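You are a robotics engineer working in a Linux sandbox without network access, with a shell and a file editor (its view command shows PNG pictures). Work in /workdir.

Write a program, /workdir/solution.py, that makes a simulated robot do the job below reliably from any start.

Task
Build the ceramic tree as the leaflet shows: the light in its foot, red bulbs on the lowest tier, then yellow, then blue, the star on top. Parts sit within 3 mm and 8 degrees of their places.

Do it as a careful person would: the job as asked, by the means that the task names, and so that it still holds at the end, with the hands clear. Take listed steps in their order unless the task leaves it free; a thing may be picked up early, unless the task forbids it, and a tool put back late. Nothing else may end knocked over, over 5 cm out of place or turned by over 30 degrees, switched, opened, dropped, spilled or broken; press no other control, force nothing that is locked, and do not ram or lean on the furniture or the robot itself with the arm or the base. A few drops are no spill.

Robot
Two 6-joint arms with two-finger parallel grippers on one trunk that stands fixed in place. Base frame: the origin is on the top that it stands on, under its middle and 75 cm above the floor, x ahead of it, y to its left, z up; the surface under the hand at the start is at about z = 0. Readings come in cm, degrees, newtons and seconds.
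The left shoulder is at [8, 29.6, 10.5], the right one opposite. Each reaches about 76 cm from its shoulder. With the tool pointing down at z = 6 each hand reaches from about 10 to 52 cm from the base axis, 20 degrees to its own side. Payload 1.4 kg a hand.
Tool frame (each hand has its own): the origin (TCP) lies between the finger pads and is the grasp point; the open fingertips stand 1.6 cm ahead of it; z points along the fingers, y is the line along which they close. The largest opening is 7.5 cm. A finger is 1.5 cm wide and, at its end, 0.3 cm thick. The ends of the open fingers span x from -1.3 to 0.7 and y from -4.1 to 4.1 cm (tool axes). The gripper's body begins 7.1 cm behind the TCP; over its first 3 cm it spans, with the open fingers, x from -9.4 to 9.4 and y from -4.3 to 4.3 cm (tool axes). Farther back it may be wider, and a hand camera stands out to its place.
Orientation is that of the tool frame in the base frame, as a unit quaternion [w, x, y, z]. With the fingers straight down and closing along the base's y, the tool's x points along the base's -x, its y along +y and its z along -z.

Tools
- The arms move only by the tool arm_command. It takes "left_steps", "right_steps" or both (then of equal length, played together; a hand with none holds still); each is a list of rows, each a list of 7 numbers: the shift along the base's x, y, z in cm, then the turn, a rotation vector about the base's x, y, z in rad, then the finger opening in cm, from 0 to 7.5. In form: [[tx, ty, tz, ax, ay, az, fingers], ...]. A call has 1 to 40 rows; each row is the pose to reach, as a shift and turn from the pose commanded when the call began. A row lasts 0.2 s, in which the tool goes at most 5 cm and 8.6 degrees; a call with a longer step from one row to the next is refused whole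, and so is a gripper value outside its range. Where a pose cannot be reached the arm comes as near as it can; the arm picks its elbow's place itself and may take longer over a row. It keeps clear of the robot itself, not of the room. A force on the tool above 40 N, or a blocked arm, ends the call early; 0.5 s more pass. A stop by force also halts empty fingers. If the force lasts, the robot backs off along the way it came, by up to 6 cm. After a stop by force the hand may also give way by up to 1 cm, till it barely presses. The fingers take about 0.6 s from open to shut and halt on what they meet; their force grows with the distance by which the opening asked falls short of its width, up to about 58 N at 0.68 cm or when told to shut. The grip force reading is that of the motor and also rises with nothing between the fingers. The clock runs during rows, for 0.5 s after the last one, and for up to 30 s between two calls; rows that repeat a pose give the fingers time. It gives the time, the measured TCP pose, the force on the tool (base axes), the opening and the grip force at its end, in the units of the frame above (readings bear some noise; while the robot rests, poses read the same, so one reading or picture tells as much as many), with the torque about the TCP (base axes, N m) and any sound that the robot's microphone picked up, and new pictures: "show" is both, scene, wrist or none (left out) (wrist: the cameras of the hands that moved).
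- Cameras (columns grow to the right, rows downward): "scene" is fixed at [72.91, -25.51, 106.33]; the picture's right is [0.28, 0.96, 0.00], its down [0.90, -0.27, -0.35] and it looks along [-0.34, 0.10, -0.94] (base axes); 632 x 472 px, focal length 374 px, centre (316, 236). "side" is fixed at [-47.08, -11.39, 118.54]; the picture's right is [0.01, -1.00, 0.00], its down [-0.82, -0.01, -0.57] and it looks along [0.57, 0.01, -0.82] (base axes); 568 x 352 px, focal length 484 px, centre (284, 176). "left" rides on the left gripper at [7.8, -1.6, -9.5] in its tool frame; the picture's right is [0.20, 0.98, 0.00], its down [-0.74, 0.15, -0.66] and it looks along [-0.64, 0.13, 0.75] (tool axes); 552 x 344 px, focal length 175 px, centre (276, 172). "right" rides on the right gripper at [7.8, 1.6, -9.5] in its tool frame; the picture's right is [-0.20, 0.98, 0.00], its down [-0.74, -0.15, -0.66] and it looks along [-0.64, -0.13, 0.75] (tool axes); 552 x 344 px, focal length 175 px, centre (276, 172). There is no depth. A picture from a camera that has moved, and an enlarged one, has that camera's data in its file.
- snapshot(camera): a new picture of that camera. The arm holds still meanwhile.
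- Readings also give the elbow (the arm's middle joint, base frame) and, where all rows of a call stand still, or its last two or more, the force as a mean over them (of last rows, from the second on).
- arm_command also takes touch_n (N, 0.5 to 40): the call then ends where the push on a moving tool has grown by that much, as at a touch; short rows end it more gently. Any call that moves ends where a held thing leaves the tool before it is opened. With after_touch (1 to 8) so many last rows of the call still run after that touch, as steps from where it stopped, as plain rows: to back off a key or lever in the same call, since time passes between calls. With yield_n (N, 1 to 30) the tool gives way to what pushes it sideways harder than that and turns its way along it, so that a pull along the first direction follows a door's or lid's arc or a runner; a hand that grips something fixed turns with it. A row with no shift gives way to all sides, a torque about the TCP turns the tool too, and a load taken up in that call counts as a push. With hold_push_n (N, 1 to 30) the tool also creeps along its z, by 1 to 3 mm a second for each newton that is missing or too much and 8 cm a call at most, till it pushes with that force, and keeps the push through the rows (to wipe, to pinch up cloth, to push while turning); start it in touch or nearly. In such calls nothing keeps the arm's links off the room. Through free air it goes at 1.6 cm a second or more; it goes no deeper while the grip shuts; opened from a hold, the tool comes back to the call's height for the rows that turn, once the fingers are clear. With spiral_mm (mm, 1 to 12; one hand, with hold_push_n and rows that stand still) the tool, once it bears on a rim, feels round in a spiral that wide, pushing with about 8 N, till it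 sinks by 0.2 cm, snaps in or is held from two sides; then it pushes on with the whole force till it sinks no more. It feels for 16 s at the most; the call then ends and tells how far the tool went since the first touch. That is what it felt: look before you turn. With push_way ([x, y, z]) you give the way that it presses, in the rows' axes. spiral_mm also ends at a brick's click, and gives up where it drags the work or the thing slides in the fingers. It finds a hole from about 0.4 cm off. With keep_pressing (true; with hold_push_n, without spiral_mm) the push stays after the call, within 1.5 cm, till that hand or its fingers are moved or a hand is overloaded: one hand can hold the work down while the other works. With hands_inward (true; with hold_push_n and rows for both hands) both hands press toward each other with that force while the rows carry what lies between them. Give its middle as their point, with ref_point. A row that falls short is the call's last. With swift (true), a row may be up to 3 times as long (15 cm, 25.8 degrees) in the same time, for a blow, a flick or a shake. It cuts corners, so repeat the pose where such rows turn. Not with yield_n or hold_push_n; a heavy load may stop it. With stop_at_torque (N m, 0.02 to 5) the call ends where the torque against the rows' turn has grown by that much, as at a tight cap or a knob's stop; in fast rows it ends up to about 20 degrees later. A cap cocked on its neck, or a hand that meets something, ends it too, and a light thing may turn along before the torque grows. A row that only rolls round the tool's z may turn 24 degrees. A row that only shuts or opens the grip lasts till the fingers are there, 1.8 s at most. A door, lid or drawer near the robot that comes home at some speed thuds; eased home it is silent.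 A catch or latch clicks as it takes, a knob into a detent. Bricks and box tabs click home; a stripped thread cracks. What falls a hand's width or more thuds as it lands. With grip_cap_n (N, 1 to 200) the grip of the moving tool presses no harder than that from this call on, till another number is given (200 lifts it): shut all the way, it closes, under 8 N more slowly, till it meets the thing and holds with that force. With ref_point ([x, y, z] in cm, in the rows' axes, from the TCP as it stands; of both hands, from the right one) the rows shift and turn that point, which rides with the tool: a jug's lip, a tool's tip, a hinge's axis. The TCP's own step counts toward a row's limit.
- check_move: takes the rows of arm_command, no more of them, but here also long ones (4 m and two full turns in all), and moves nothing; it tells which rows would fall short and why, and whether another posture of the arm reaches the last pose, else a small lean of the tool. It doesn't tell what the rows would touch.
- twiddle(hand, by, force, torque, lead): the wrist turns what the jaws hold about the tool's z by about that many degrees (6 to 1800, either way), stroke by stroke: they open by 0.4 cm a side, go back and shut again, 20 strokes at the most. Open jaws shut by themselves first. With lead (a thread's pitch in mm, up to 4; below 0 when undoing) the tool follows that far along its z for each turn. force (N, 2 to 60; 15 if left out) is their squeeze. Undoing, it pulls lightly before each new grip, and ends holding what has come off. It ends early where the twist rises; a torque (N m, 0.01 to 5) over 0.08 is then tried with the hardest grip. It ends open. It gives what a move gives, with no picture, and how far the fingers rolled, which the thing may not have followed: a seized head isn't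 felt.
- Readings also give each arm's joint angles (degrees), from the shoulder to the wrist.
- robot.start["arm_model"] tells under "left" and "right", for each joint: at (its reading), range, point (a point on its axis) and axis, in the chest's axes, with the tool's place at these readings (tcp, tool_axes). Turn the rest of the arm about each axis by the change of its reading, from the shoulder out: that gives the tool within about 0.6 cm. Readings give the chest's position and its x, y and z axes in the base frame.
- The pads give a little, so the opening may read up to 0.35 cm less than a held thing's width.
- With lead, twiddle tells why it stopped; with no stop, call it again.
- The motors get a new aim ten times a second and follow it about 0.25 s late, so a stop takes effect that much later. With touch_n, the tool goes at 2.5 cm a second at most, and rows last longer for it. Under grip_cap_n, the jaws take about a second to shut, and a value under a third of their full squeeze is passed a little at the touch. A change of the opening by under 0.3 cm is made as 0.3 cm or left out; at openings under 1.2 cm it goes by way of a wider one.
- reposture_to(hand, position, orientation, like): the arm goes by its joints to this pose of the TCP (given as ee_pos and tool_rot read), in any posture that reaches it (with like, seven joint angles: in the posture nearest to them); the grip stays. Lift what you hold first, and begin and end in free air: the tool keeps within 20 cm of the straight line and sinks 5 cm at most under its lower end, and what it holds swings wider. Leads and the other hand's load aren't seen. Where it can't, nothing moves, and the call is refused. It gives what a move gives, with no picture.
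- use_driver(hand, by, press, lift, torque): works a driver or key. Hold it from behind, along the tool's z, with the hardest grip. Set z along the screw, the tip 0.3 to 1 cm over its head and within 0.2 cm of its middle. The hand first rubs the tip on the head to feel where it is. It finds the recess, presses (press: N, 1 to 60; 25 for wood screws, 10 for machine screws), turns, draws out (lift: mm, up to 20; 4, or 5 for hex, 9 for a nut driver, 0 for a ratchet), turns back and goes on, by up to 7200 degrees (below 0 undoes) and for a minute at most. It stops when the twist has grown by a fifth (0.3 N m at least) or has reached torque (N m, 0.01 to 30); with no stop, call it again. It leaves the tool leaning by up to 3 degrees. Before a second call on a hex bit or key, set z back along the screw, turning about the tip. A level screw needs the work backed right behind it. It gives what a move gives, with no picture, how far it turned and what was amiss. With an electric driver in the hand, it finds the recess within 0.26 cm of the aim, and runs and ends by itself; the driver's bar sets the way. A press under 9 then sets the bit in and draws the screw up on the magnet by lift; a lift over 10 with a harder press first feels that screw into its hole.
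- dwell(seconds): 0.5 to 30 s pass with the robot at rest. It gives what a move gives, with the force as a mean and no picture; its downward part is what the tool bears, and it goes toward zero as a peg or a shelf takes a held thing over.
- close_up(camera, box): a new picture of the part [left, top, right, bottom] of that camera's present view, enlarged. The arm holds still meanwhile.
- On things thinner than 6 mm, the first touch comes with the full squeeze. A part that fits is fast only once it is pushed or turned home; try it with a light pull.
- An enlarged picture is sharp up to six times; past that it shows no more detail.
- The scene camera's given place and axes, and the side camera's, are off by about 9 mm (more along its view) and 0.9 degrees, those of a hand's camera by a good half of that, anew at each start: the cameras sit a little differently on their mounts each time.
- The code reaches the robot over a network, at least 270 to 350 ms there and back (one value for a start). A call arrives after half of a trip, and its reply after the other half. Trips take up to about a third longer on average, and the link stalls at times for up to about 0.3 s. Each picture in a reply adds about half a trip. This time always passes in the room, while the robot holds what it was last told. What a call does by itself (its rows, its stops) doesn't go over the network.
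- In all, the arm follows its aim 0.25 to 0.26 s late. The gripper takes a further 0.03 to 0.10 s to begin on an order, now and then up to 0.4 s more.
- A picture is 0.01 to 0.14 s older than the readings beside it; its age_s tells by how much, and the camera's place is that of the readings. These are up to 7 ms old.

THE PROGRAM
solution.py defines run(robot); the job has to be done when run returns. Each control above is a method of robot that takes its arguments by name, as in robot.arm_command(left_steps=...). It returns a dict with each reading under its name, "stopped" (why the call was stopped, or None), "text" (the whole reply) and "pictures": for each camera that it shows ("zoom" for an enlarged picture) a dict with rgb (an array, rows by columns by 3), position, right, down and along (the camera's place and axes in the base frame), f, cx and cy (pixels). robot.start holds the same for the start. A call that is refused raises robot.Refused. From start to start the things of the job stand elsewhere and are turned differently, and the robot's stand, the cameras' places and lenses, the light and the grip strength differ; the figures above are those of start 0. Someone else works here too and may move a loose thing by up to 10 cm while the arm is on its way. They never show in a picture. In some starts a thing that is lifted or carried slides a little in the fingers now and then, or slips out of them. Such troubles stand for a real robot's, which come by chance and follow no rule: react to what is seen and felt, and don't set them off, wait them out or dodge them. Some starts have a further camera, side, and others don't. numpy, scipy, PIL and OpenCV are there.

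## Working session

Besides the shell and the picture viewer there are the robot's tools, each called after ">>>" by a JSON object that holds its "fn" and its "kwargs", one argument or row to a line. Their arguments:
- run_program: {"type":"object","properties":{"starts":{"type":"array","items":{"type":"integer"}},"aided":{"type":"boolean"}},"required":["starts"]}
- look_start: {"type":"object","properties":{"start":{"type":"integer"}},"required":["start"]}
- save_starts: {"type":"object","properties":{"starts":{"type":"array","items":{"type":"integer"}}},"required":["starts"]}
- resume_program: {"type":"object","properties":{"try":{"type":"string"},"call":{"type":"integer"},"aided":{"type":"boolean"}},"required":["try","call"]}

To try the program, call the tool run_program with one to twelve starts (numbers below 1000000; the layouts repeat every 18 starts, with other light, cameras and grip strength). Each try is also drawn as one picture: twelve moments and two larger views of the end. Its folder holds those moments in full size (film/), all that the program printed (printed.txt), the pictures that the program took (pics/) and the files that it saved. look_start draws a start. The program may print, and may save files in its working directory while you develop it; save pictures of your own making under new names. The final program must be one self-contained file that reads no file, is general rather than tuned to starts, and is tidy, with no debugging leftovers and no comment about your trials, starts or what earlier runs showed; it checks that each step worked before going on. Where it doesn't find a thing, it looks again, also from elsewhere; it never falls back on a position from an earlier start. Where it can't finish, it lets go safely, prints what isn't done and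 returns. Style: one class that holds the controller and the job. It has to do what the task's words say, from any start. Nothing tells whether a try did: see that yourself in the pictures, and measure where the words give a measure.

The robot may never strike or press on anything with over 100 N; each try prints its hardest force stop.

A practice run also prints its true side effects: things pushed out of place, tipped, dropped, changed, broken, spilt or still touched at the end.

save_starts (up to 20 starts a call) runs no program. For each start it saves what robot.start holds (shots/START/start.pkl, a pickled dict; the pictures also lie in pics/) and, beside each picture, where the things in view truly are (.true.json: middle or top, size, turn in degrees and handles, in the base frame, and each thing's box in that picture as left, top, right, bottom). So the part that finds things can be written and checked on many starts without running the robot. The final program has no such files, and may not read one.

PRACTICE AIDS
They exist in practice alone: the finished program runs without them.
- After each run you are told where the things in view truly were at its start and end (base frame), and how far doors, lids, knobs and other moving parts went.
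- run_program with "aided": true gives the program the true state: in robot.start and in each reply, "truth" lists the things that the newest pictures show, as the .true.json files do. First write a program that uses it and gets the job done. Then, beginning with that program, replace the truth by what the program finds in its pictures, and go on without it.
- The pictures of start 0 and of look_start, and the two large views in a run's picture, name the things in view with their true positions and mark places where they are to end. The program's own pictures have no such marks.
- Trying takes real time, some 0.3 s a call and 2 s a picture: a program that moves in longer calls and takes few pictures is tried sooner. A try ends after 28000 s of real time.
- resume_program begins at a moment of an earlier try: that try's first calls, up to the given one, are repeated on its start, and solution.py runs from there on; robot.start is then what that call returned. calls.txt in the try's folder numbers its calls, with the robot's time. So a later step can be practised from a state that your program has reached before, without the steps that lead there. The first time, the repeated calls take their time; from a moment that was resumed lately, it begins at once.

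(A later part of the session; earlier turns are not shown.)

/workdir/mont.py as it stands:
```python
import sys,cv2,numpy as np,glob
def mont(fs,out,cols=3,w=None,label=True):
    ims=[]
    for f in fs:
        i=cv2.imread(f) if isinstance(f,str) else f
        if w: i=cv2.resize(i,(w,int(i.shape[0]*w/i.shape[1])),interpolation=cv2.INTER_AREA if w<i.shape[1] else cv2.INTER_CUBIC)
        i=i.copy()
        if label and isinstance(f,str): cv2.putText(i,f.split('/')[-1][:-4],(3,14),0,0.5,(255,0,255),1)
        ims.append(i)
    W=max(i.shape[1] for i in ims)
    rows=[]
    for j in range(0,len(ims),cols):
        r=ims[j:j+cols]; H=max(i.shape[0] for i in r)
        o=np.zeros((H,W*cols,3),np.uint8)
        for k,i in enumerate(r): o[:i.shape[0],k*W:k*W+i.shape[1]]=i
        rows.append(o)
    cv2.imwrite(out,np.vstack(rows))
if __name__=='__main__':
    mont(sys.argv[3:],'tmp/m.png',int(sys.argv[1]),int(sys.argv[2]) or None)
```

View /workdir/tmp/m.png

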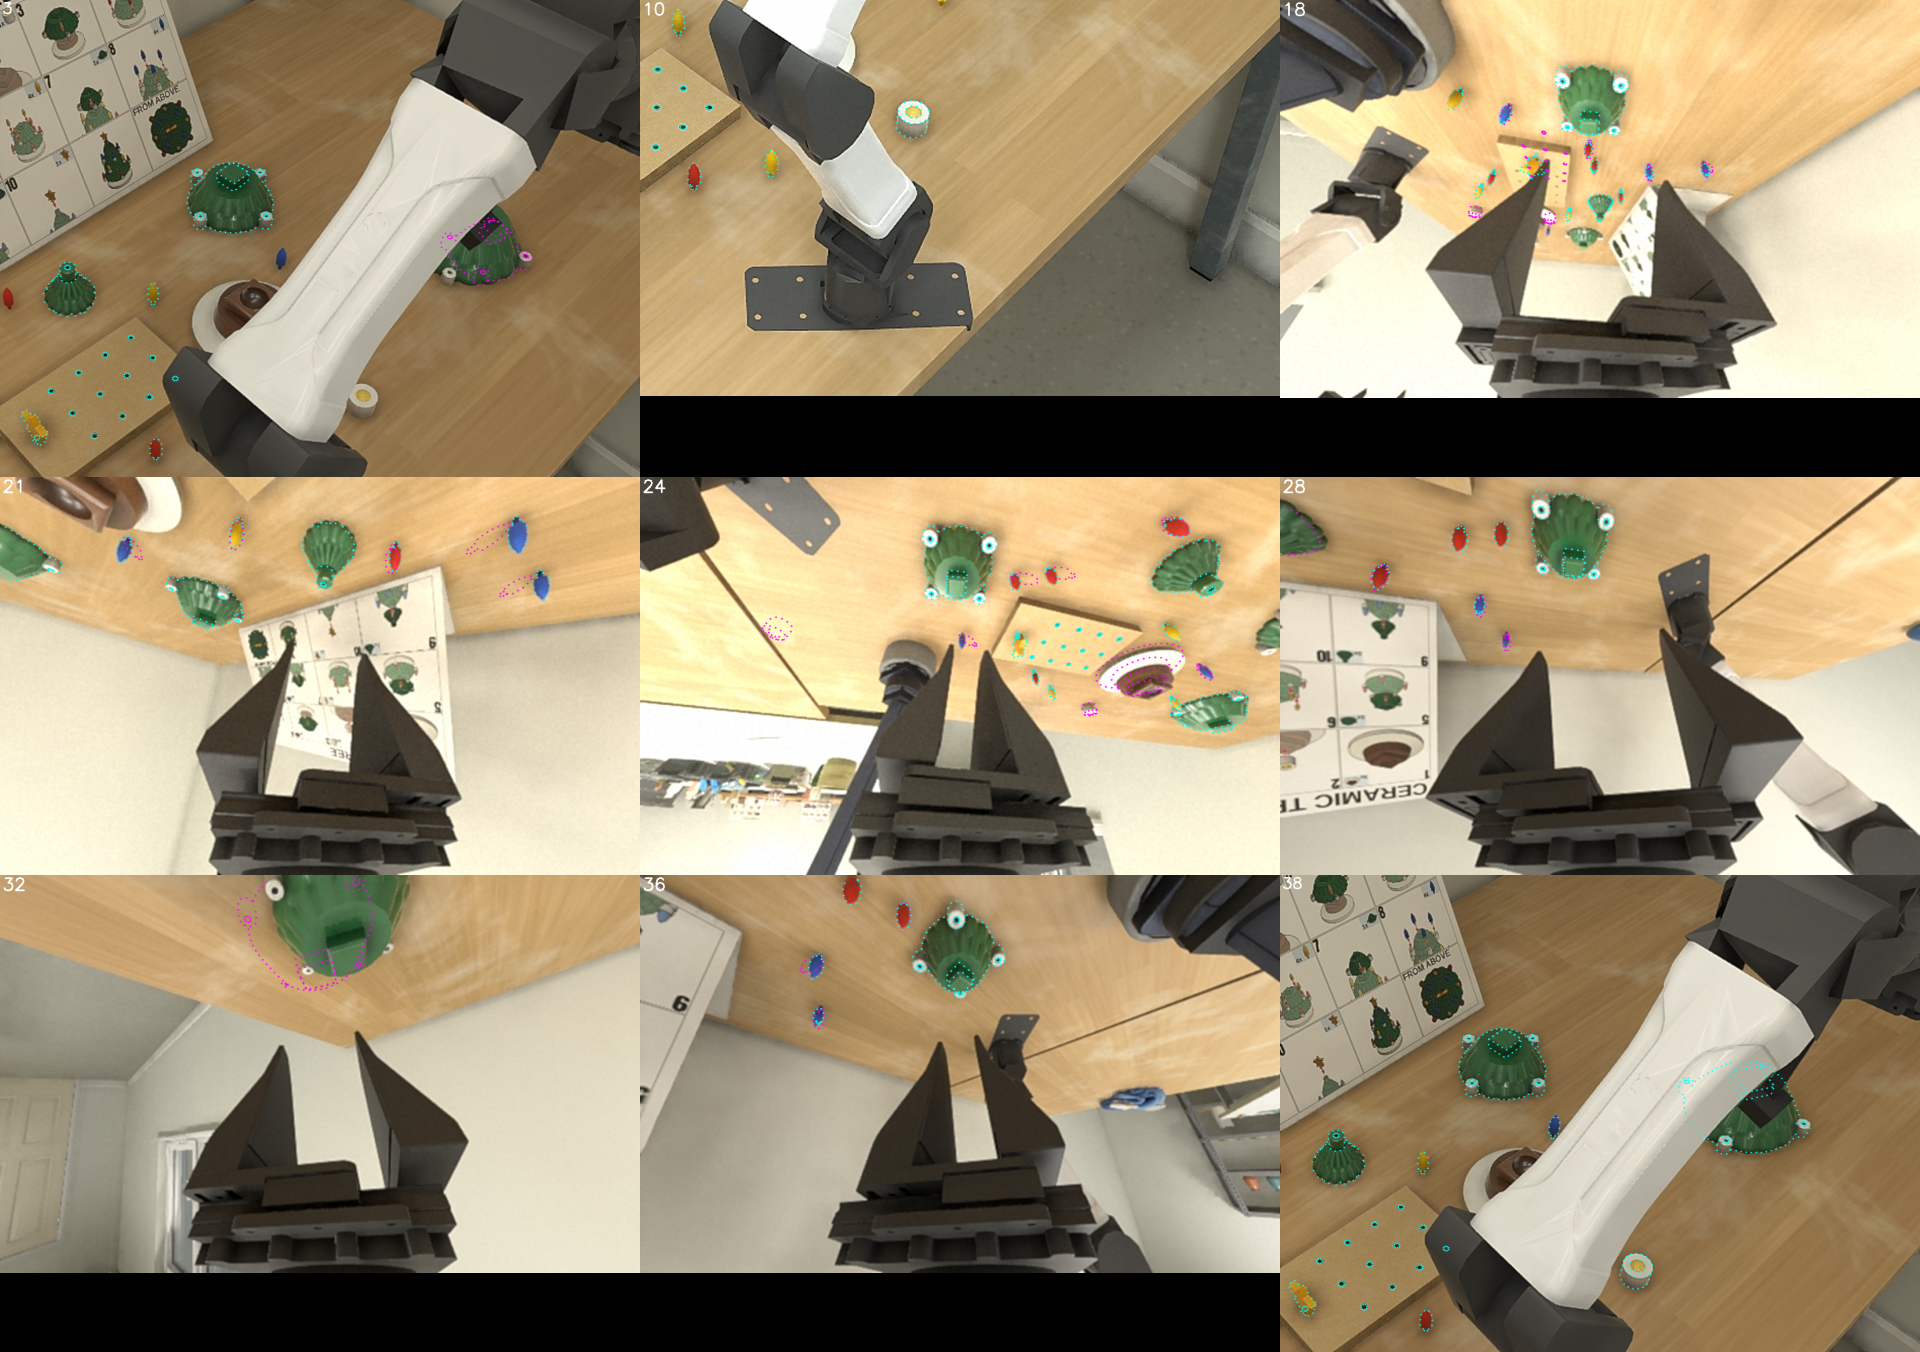

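```bash
cd /workdir; export OMP_NUM_THREADS=1; sed -n '/ 104 .*PLAN/,/ 145 .*PLAN/p' runs/015_start11/dbg.txt | tail -36 | cut -c1-190; sed -n '/ 350 .*PLAN/,/ 407 .*PLAN/p' runs/015_start14/dbg.txt | sed -n 12,36p | cut -c1-190
```

```text
 120   215   alight [-0.01  0.17 -0.07] miss [0.13 0.03 0.34] F [1. 0. 0.] w 1.09
 121   216   pic right f497 large:0.93/1 red:1.00/0 medium:0.94/0 0.1s
 122   219   alight [-0.15  0.   -0.33] miss [-0.09  0.   -0.17] F [ 0. -1.  0.] w 1.09
 123   220   pic right f530 large:0.90/0 red:1.00/0 medium:0.95/0 0.1s
 123   220   REL aligned [-0.1  -0.02  1.33] tilt [0.21 0.05] yaw 0.1 sd [0.06 0.03 0.06] host [ 39.64 -21.42   3.98] ht 0.1
 124   224   slide [ 0.    0.   -1.53] miss [0.17 0.06 0.63] F [1. 0. 4.] w 1.09
 125   225   pic right f557 !large:0.09/0 large:0.75/3 red:1.00/0 medium:0.95/1 0.2s
 125   225   REL down [-0.97  0.2   0.46] tilt [-0.58 -0.09] yaw 1.1 sd [0.07 0.14 0.06] host [ 40.75 -21.44   3.98] ht 0.0
 126   228   slide [-0. -0.  1.] miss [-0.06  0.01  0.33] F [-0. -0. -1.] w 1.09
 127   230   alight [ 1.35 -0.35 -0.57] miss [ 0.05  0.17 -0.04] F [ 1. -1.  0.] w 1.09
 128   232   pic right f508 !large:0.29/6 !large:0.45/2 red:1.00/0 medium:0.89/1 0.2s
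 128   232 MISHAP the right hand has lost sight of its work
 129   235   slide [0. 0. 4.] miss [-0.08 -0.08 -0.  ] F [-3.  0. -1.] w 1.09
 129   236 PLAN red bulb [ 0.4 -0.1  2.3] right tilt 15 cost 1.8 -> large tier 0 [ 40.9 -14.3   4.8] 0.0s
 130   240   route right [ 40.8 -14.5  12.1] [ 24.  20.  81.  66.  -9. -34.] miss [ 0.15 -0.06 -0.15]
 131   242   pic right f316 !large:0.60/29 large:0.96/3 red:1.00/0 board:1.00/2 medium:1.00/2 tip:0.80/0 blue:1.00/0 yellow:0.78/0 0.3s
 132   246   alight [-1.35  0.1  -3.25] miss [-0.02 -0.05  0.11] F [ 0. -1. -0.] w 1.09
 133   248   pic right f516 large:0.95/0 red:1.00/0 board:0.90/1 tip:1.00/0 0.1s
 133   248   REL aligned [ 0.03 -0.03  1.62] tilt [-0.14  0.04] yaw 0.1 sd [0.06 0.03 0.06] host [ 39.7  -21.47   3.97] ht 0.0
 134   252   slide [-0.   -0.   -1.82] miss [-0.06  0.1   0.7 ] F [-0.  0.  5.] w 1.09
 135   255   pic right f561 !large:0.56/2 !large:0.59/1 red:1.00/0 0.2s
 135   255   REL down [-0.02  0.11  0.5 ] tilt [-0.49  0.06] yaw 0.1 sd [0.09 0.07 0.09] host [ 39.7  -21.47   3.97] ht 0.0
 136   258   slide [0. 0. 1.] miss [-0.1  -0.13 -0.07] F [-0. -0. -1.] w 1.09
 137   261   alight [ 0.43  0.34 -0.21] miss [ 0.08  0.02 -0.09] F [-2. -2. -0.] w 1.09
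 138   263   pic right f501 large:0.91/0 red:0.96/0 board:0.91/2 tip:1.00/0 0.2s
 139   266   alight [-0.11 -0.06  0.12] miss [0.   0.05 0.23] F [ 1. -0.  1.] w 1.09
 140   268   pic right f492 large:0.94/0 red:1.00/0 board:0.90/1 tip:1.00/0 0.2s
 140   268   REL aligned [0.33 0.37 1.43] tilt [ 0.05 -0.04] yaw 0.1 sd [0.05 0.03 0.06] host [ 39.72 -21.49   3.97] ht 0.0
 141   273   slide [ 0.    0.   -1.93] miss [-0.15 -0.05  0.57] F [ 1. -1.  6.] w 1.09
 142   275   pic right f554 large:0.81/1 red:1.00/0 0.2s
 142   275   REL down [0.18 0.27 0.1 ] tilt [ 0.18 -0.19] yaw -0.0 sd [0.06 0.04 0.06] host [ 39.71 -21.49   3.97] ht 0.0
 143   278   release -> 1.79 [-0.11 -0.04  0.02]
 144   281   slide [0.   0.   4.38] miss [-0.   -0.06 -0.16] F [-1. -0. -2.] w 1.79
 145   282   pic right f699 red:0.93/1 large:0.84/1 0.1s
 145   282   REL released [ 0.02  0.03 -0.21] tilt [ 1.06 -0.07] yaw 0.0 sd [0.13 0.05 0.15] host [ 39.72 -21.49   3.97] ht 0.0
 145   283 PLAN red bulb [ 22.6 -20.3  -0. ] right tilt 15 cost 3.7 -> large tier 3 [ 46.9 -21.5   4.8] 0.1s
 361   721   route right [ 40.7 -28.4  16.8] [ 3. 13. 79. 75.  8. 31.] miss [-0.2   0.08  0.04]
 362   722   pic right f303 medium:0.90/2 yellow:1.00/0 red:0.73/0 !red:0.38/0 !yellow:0.47/3 yellow:0.96/0 0.2s
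 363   725   alight [ 0.12 -0.09 -3.62] miss [ 0.13 -0.06 -0.13] F [ 1. -1.  1.] w 1.06
 364   726   pic right f473 medium:0.99/1 yellow:1.00/0 red:0.95/1 !red:0.46/1 0.2s
 365   728   alight [-0.15  0.09  0.13] miss [-0.06 -0.   -0.16] F [ 0. -1.  0.] w 1.06
 366   730   pic right f485 medium:0.96/1 yellow:1.00/0 red:0.87/0 !red:0.45/1 0.2s
 366   730   REL aligned [-0.04  0.01  1.38] tilt [ 0.16 -0.16] yaw 0.3 sd [0.05 0.03 0.06] host [ 36.8  -24.56   8.42] ht 0.1
 367   733   slide [-0.    0.   -1.58] miss [ 0.3  -0.13  0.91] F [-0. -0.  6.] w 1.06
 368   735   pic right f485 !medium:0.55/8 medium:0.83/2 yellow:1.00/0 !red:0.20/0 !yellow:0.00/0 0.3s
 368   735   REL down [-0.39  0.25  0.68] tilt [-1.61 -0.26] yaw -0.4 sd [0.06 0.06 0.07] host [ 37.49 -25.     8.42] ht 0.1
 369   738   slide [0. 0. 1.] miss [0.06 0.1  0.1 ] F [-1. -0. -1.] w 1.06
 370   740   alight [ 0.68 -0.59 -0.55] miss [-0.    0.08 -0.02] F [ 2. -1.  2.] w 1.06
 371   741   pic right f470 !medium:0.35/3 medium:0.89/3 yellow:1.00/0 !red:0.30/2 !red:0.36/0 0.2s
 372   744   alight [-0.77  0.44 -0.01] miss [ 0.   -0.01 -0.12] F [ 1. -0.  1.] w 1.06
 373   745   pic right f468 medium:0.82/1 yellow:1.00/0 !red:0.26/2 !red:0.45/0 0.1s
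 373   745   REL aligned [ 0.29 -0.2   1.12] tilt [ 0.17 -0.14] yaw -0.3 sd [0.06 0.03 0.07] host [ 36.94 -24.32   8.42] ht 0.2
 374   749   slide [-0.   -0.   -1.62] miss [ 0.3  -0.23  0.99] F [0. 0. 6.] w 1.06
 375   751   pic right f459 !medium:0.26/2 !medium:0.60/9 yellow:0.65/0 !red:0.00/0 0.3s
 375   751   REL down [ 0.64 -0.43  0.51] tilt [-1.43 -0.44] yaw -0.4 sd [0.1  0.07 0.1 ] host [ 36.94 -24.32   8.42] ht 0.2
 376   755   slide [-0.  0.  1.] miss [-0.    0.14  0.21] F [-1. -0. -2.] w 1.06
 377   757   alight [-0.21  0.11 -0.49] miss [ 0.08 -0.08 -0.01] F [1. 1. 0.] w 1.06
 378   759   pic right f455 medium:0.98/14 yellow:1.00/0 red:0.86/1 !red:0.31/0 0.2s
 378   759   REL aligned [ 0.41 -0.16  1.26] tilt [-0.02 -0.4 ] yaw -1.1 sd [0.05 0.03 0.07] host [ 36.93 -24.41   8.41] ht 0.3
 379   764   slide [-0.    0.   -1.76] miss [ 0.14 -0.15  1.15] F [-2. -1.  7.] w 1.06
 380   766   pic right f461 !medium:0.53/3 medium:0.74/2 yellow:1.00/0 !red:0.15/1 0.3s
```

```bash
cd /workdir; export OMP_NUM_THREADS=1; python3 dev/ov.py 15:11 4 480 123 -125 125 135; cp tmp/m.png tmp/m1.png;  python3 dev/ov.py 15:14 4 480 366 -368 368 -375 529 531 533 -533; python3 -c "
import cv2,numpy as np
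cv2.imwrite('tmp/m.png',np.vstack([cv2.imread('tmp/m1.png'),cv2.imread('tmp/m.png')]))"; sed -n '/ 527 .*PLAN/,/ 536 .*PLAN/p' runs/015_start14/dbg.txt | cut -c1-190
```

```text
 527  1095 PLAN blue bulb [ 46.8 -28.1  -0. ] right tilt -38 cost 7.0 -> small tier 0 [ 36.7 -20.1  13.2] 0.0s
 529  1100   route right [ 46.4 -28.7   8.8] [-17.  39.  75.  78. -36.  69.] miss [-0.29  0.01  0.33]
 530  1101   pic right f174 !board:0.43/2 large:0.67/1 !medium:0.50/2 small:0.84/18 red:0.71/0 blue:1.00/1 !red:0.58/0 blue:0.93/0 yellow:0.80/1 yellow:0.65/1 0.2s
 531  1103   pic right f699 blue:0.72/0 large:0.89/3 red:0.95/0 0.1s
 532  1104   slide [ 0.23  0.21 -3.34] miss [ 0.11  0.08 -0.07] F [-0.  0.  1.] w 2.77
 533  1105   pic right f699 blue:0.72/0 large:0.80/1 foot:0.93/1 0.1s
 534  1107   slide [-0.14 -0.09 -2.86] miss [ 0.07 -0.05 -0.12] F [-0.  1.  0.] w 2.77
 535  1108   pic right f699 !blue:0.56/7 !blue:0.51/0 foot:1.00/0 0.1s
 535  1108 MISHAP the right hand has lost sight of its work
 536  1110   slide [0. 0. 4.] miss [ 0.01 -0.02 -0.37] F [-1.  1.  0.] w 2.77
 536  1110 PLAN blue bulb [ 46.8 -28.1  -0. ] right tilt -38 cost 9.2 -> small tier 0 [ 36.8 -20.1  13.2] 0.0sTraceback (most recent call last):
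  File "/workdir/dev/ov.py", line 22, in <module>
    R=load(sys.argv[1]); mont([draw(R[abs(int(n))],plain=int(n)<0) for n in sys.argv[4:]],'/workdir/tmp/m.png',int(sys.argv[2]),int(sys.argv[3]))
                                    ~^^^^^^^^^^^^^
KeyError: 529
```

View /workdir/tmp/m.png

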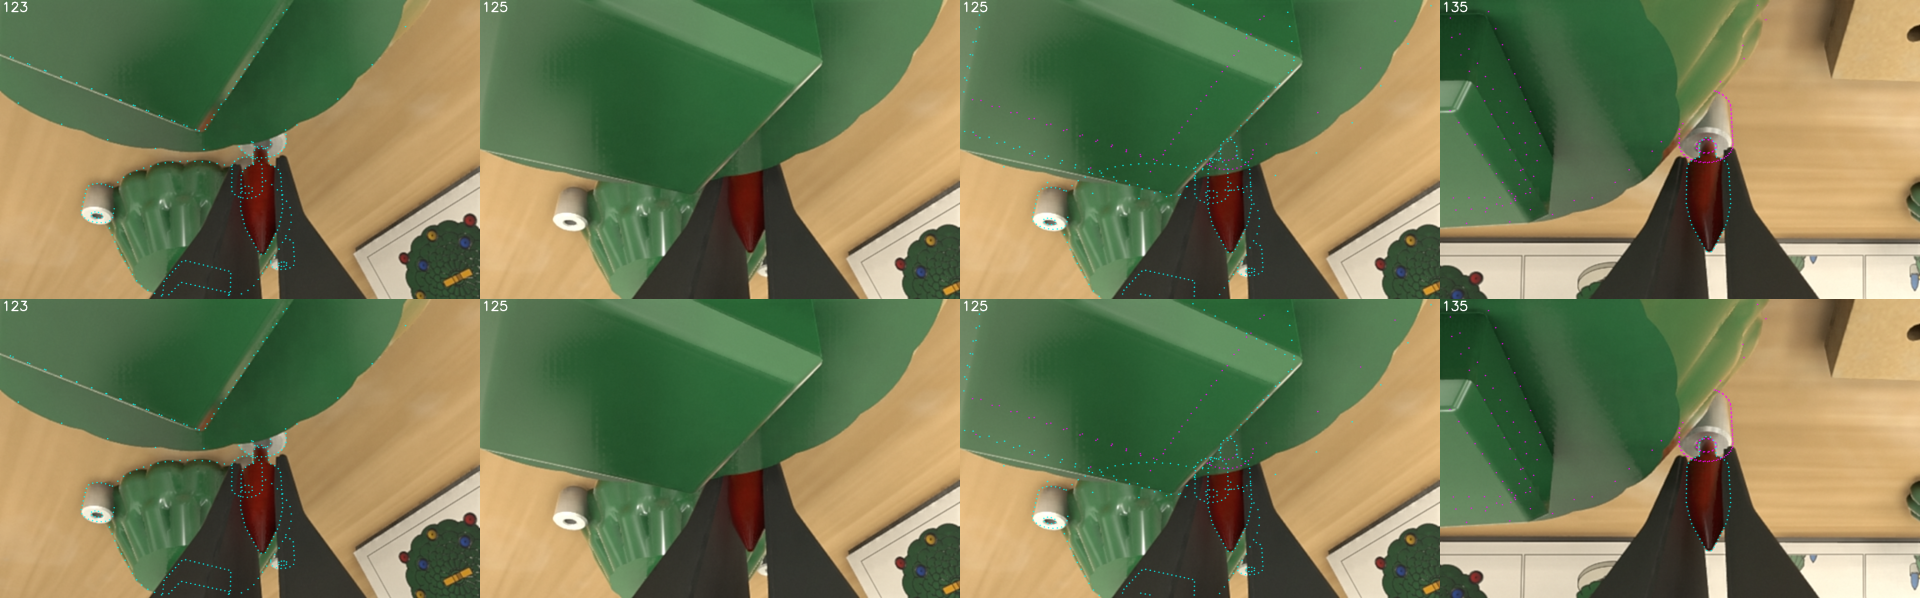

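```bash
cd /workdir; export OMP_NUM_THREADS=1; python3 dev/ov.py 15:14 4 480 366 -368 368 -375 530 531 535 -535
```

```text
(no output)
```

View /workdir/tmp/m.png

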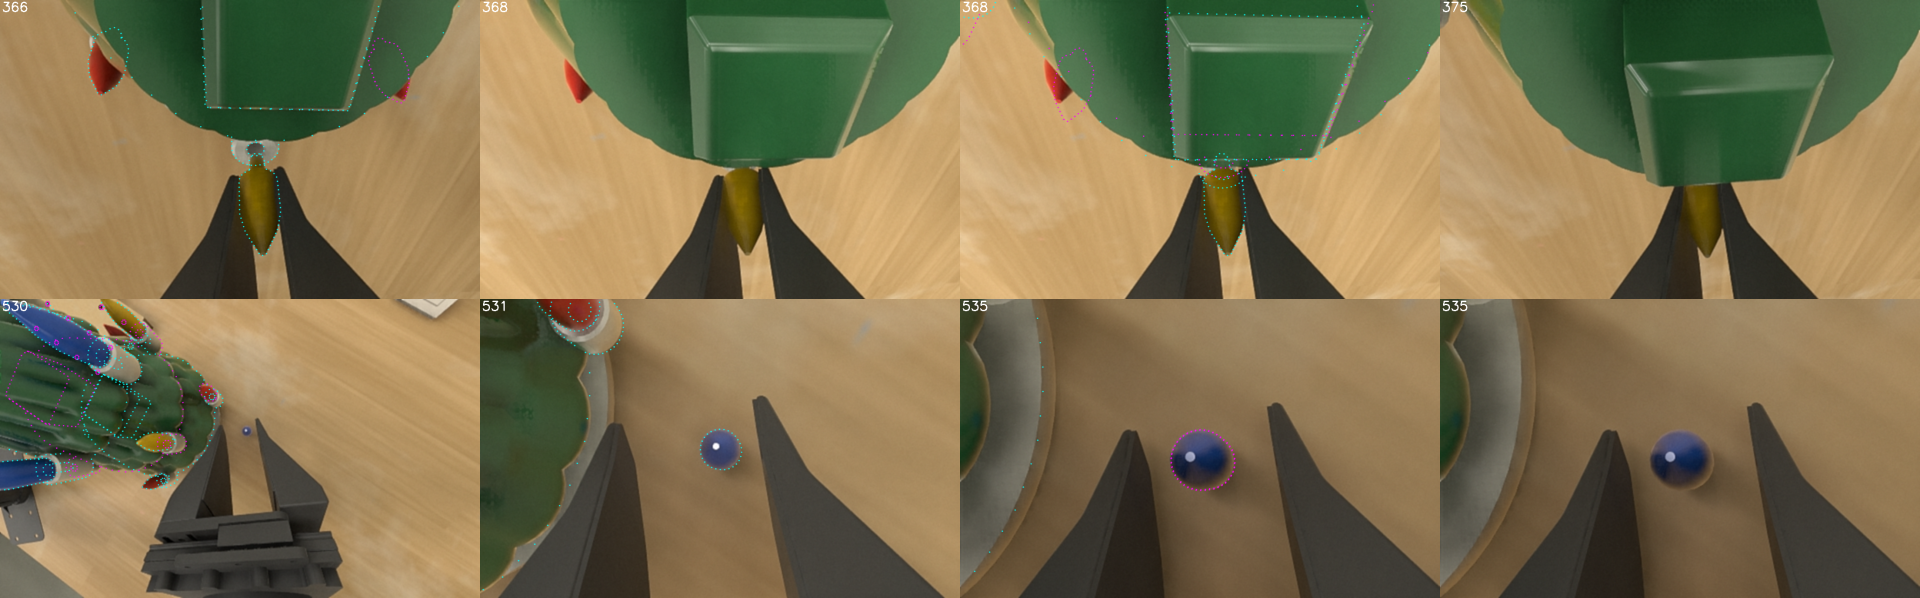

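```bash
cd /workdir; export OMP_NUM_THREADS=1; sed -n '/ 321 .*PLAN/,$p' runs/015_start7/dbg.txt | head -34 | cut -c1-250; grep -n "^33[0-9]\|^ *33[0-9]" runs/015_start7/calls.txt | cut -c1-200 | head; cat runs/015_start7/printed.txt | head -5
```

```text
 321   659 PLAN small tier [16.9  9.1 -0. ] right tilt 30 cost 3.8 -> medium tier 0 [ 41.9 -18.8  12.4] 0.0s
 323   667   route right [16.9  8.7 11.4] [ 70.  14.  93.  49. -18. -34.] miss [-0.12 -0.07  0.09]
 324   668   pic right f174 small:0.87/5 blue:0.80/2 !light:0.27/0 0.1s
 325   670   slide [ 0.04  0.01 -4.4 ] miss [0.16 0.01 0.26] F [0. 0. 1.] w 3.68
 326   671   pic right f444 small:0.95/16 0.1s
 327   672   slide [-0.05 -0.1  -1.6 ] miss [-0.01 -0.07  0.12] F [-1.  0.  1.] w 3.68
 328   673   pic right f442 small:0.91/7 0.1s
 329   675   grip -> 2.04 33.1
 330   677   slide [0. 0. 6.] miss [ 0.12 -0.21 -0.58] F [ 1.  2. -2.] w 2.04
 331   678   pic right f439 small:0.95/2 0.1s
 332   681    TEXT stopped in row 9 (right hand): the held thing left the tool; the commanded pose is now the measured one
 332   681 MISHAP the right arm was stopped: stopped in row 9 (right hand): the held thing left the tool; the commanded pose is now the measured one
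 333   683   release -> 3.0 [-0.04 -0.05 -0.22]
 334   686   route right [ 25.3 -46.6  40.3] [-41. -25.  75.  66.  -0.  -0.] miss [-0.32 -0.14 -0.29]
 335   687   pic scene f871 board:1.00/4 large:0.85/0 foot:0.83/1 medium:0.65/0 yellow:0.70/0 yellow:0.70/0 !yellow:0.30/0 blue:0.73/0 !blue:0.58/0 blue:0.67/0 0.3s +blue[ 50.6 -30.6  -0. ] -blue[ 50.5 -30.7  -0. ]
 336   689   pic scene f868 board:1.00/4 large:0.89/0 foot:0.90/1 !medium:0.25/0 star:1.00/0 !blue:0.00/0 !yellow:0.60/0 blue:0.64/0 !small:0.45/1 blue:0.94/0 0.3s +blue[26.   4.8  0.6] -blue[25.5  5.3 -0. ]
 337   690   pic scene f871 board:1.00/4 large:0.94/0 foot:0.89/1 star:0.95/0 !yellow:0.60/0 blue:0.64/0 blue:0.94/0 0.2s
 338   692   pic scene f871 board:1.00/4 large:0.83/0 foot:0.86/1 medium:0.63/0 !yellow:0.60/0 !yellow:0.50/0 !yellow:0.30/0 blue:0.73/0 blue:0.67/0 0.3s
 339   693   pic scene f871 board:1.00/4 large:0.91/0 foot:0.89/1 medium:0.67/0 star:0.95/0 yellow:0.70/0 !yellow:0.60/0 blue:0.64/0 blue:0.75/0 0.3s
 340   695   pic side f764 board:1.00/1 large:0.85/0 foot:0.90/0 !medium:0.54/0 !red:0.55/0 yellow:0.64/0 red:1.00/0 !yellow:0.55/0 blue:0.88/0 blue:0.90/0 blue:1.00/0 !small:0.22/0 0.4s
 341   696   pic side f764 board:1.00/1 foot:0.91/0 !medium:0.50/0 yellow:0.64/0 blue:1.00/0 0.4s
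 342   697   pic side f764 board:1.00/1 large:0.88/0 foot:0.95/0 !medium:0.57/0 !red:0.55/0 yellow:0.73/0 red:1.00/0 !yellow:0.55/0 blue:0.88/0 blue:0.90/0 0.3s
 343   699   pic side f764 board:1.00/1 large:0.88/0 foot:0.95/0 !medium:0.46/0 red:0.64/0 yellow:0.64/0 red:0.91/0 !yellow:0.55/0 blue:0.88/0 blue:0.80/0 0.3s
 344   702   route right [28.8 -4.1 13.7] [ 49.   3. 100.  53.   1.   3.] miss [ 0.15  0.11 -0.49]
 345   703   pic right f174 board:1.00/4 large:0.68/1 foot:1.00/0 !medium:0.44/0 red:1.00/0 red:0.75/6 yellow:0.62/0 !yellow:0.18/0 blue:0.78/1 !medium:0.35/2 !light:0.30/0 0.4s
 346   706   route right [ 46.6 -35.1  14.3] [-6. 17. 81. 57.  4.  8.] miss [-0.07  0.08  0.08]
 347   707   pic right f174 medium:0.92/0 !yellow:0.62/3 !blue:0.54/0 blue:0.92/0 blue:0.69/0 0.2s +blue[ 46.5 -29.1  -0. ] -blue[ 46.4 -29.    0. ]
 348   710   route right [ 25.8 -46.6  41. ] [-39. -25.  75.  64.   1.   1.] miss [ 0.09 -0.11  0.33]
 349   714   route left [ 26.1 -18.8  13.1] [-67.  34.  64.  45.   5.   7.] miss [-0.05 -0.19 -0.12]
 350   715   pic left f174 !large:0.51/1 foot:0.78/2 !medium:0.37/0 red:1.00/1 !red:0.20/0 yellow:0.67/0 yellow:0.65/1 !yellow:0.19/0 blue:0.80/1 0.2s
 351   717   route left [ 8.  -2.4 14.7] [-83.   1.  99.  60.  15.  34.] miss [ 0.06  0.09 -0.23]
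 352   719   pic left f174 board:0.99/6 star:0.95/0 blue:0.90/0 0.2s
 353   722   route left [31.7 30.1 40.8] [ -0. -25.  75.  65.  -1.  -0.] miss [-0.    0.12  0.21]
 354   725   route right [19.4 -6.3 14.9] [ 60.  -1. 100.  70.  -1.  -1.] miss [ 0.03  0.01 -0.22]
330:330 488.6 s arm_command
331:331 489.0 s close_up
332:332 491.8 s arm_command
333:333 493.4 s arm_command
334:334 498.1 s arm_command
335:335 498.4 s close_up
336:336 499.2 s close_up
337:337 500.0 s close_up
338:338 500.7 s close_up
339:339 501.5 s close_up
Trying again: the right arm was stopped: stopped in row 9 (right hand): the held thing left the tool; the commanded pose is now the measured one
Trying again: no small tier is to be seen
Trying again: no small tier is to be seen
Trying again: no small tier is to be seen
Trying again: no small tier is to be seen
```

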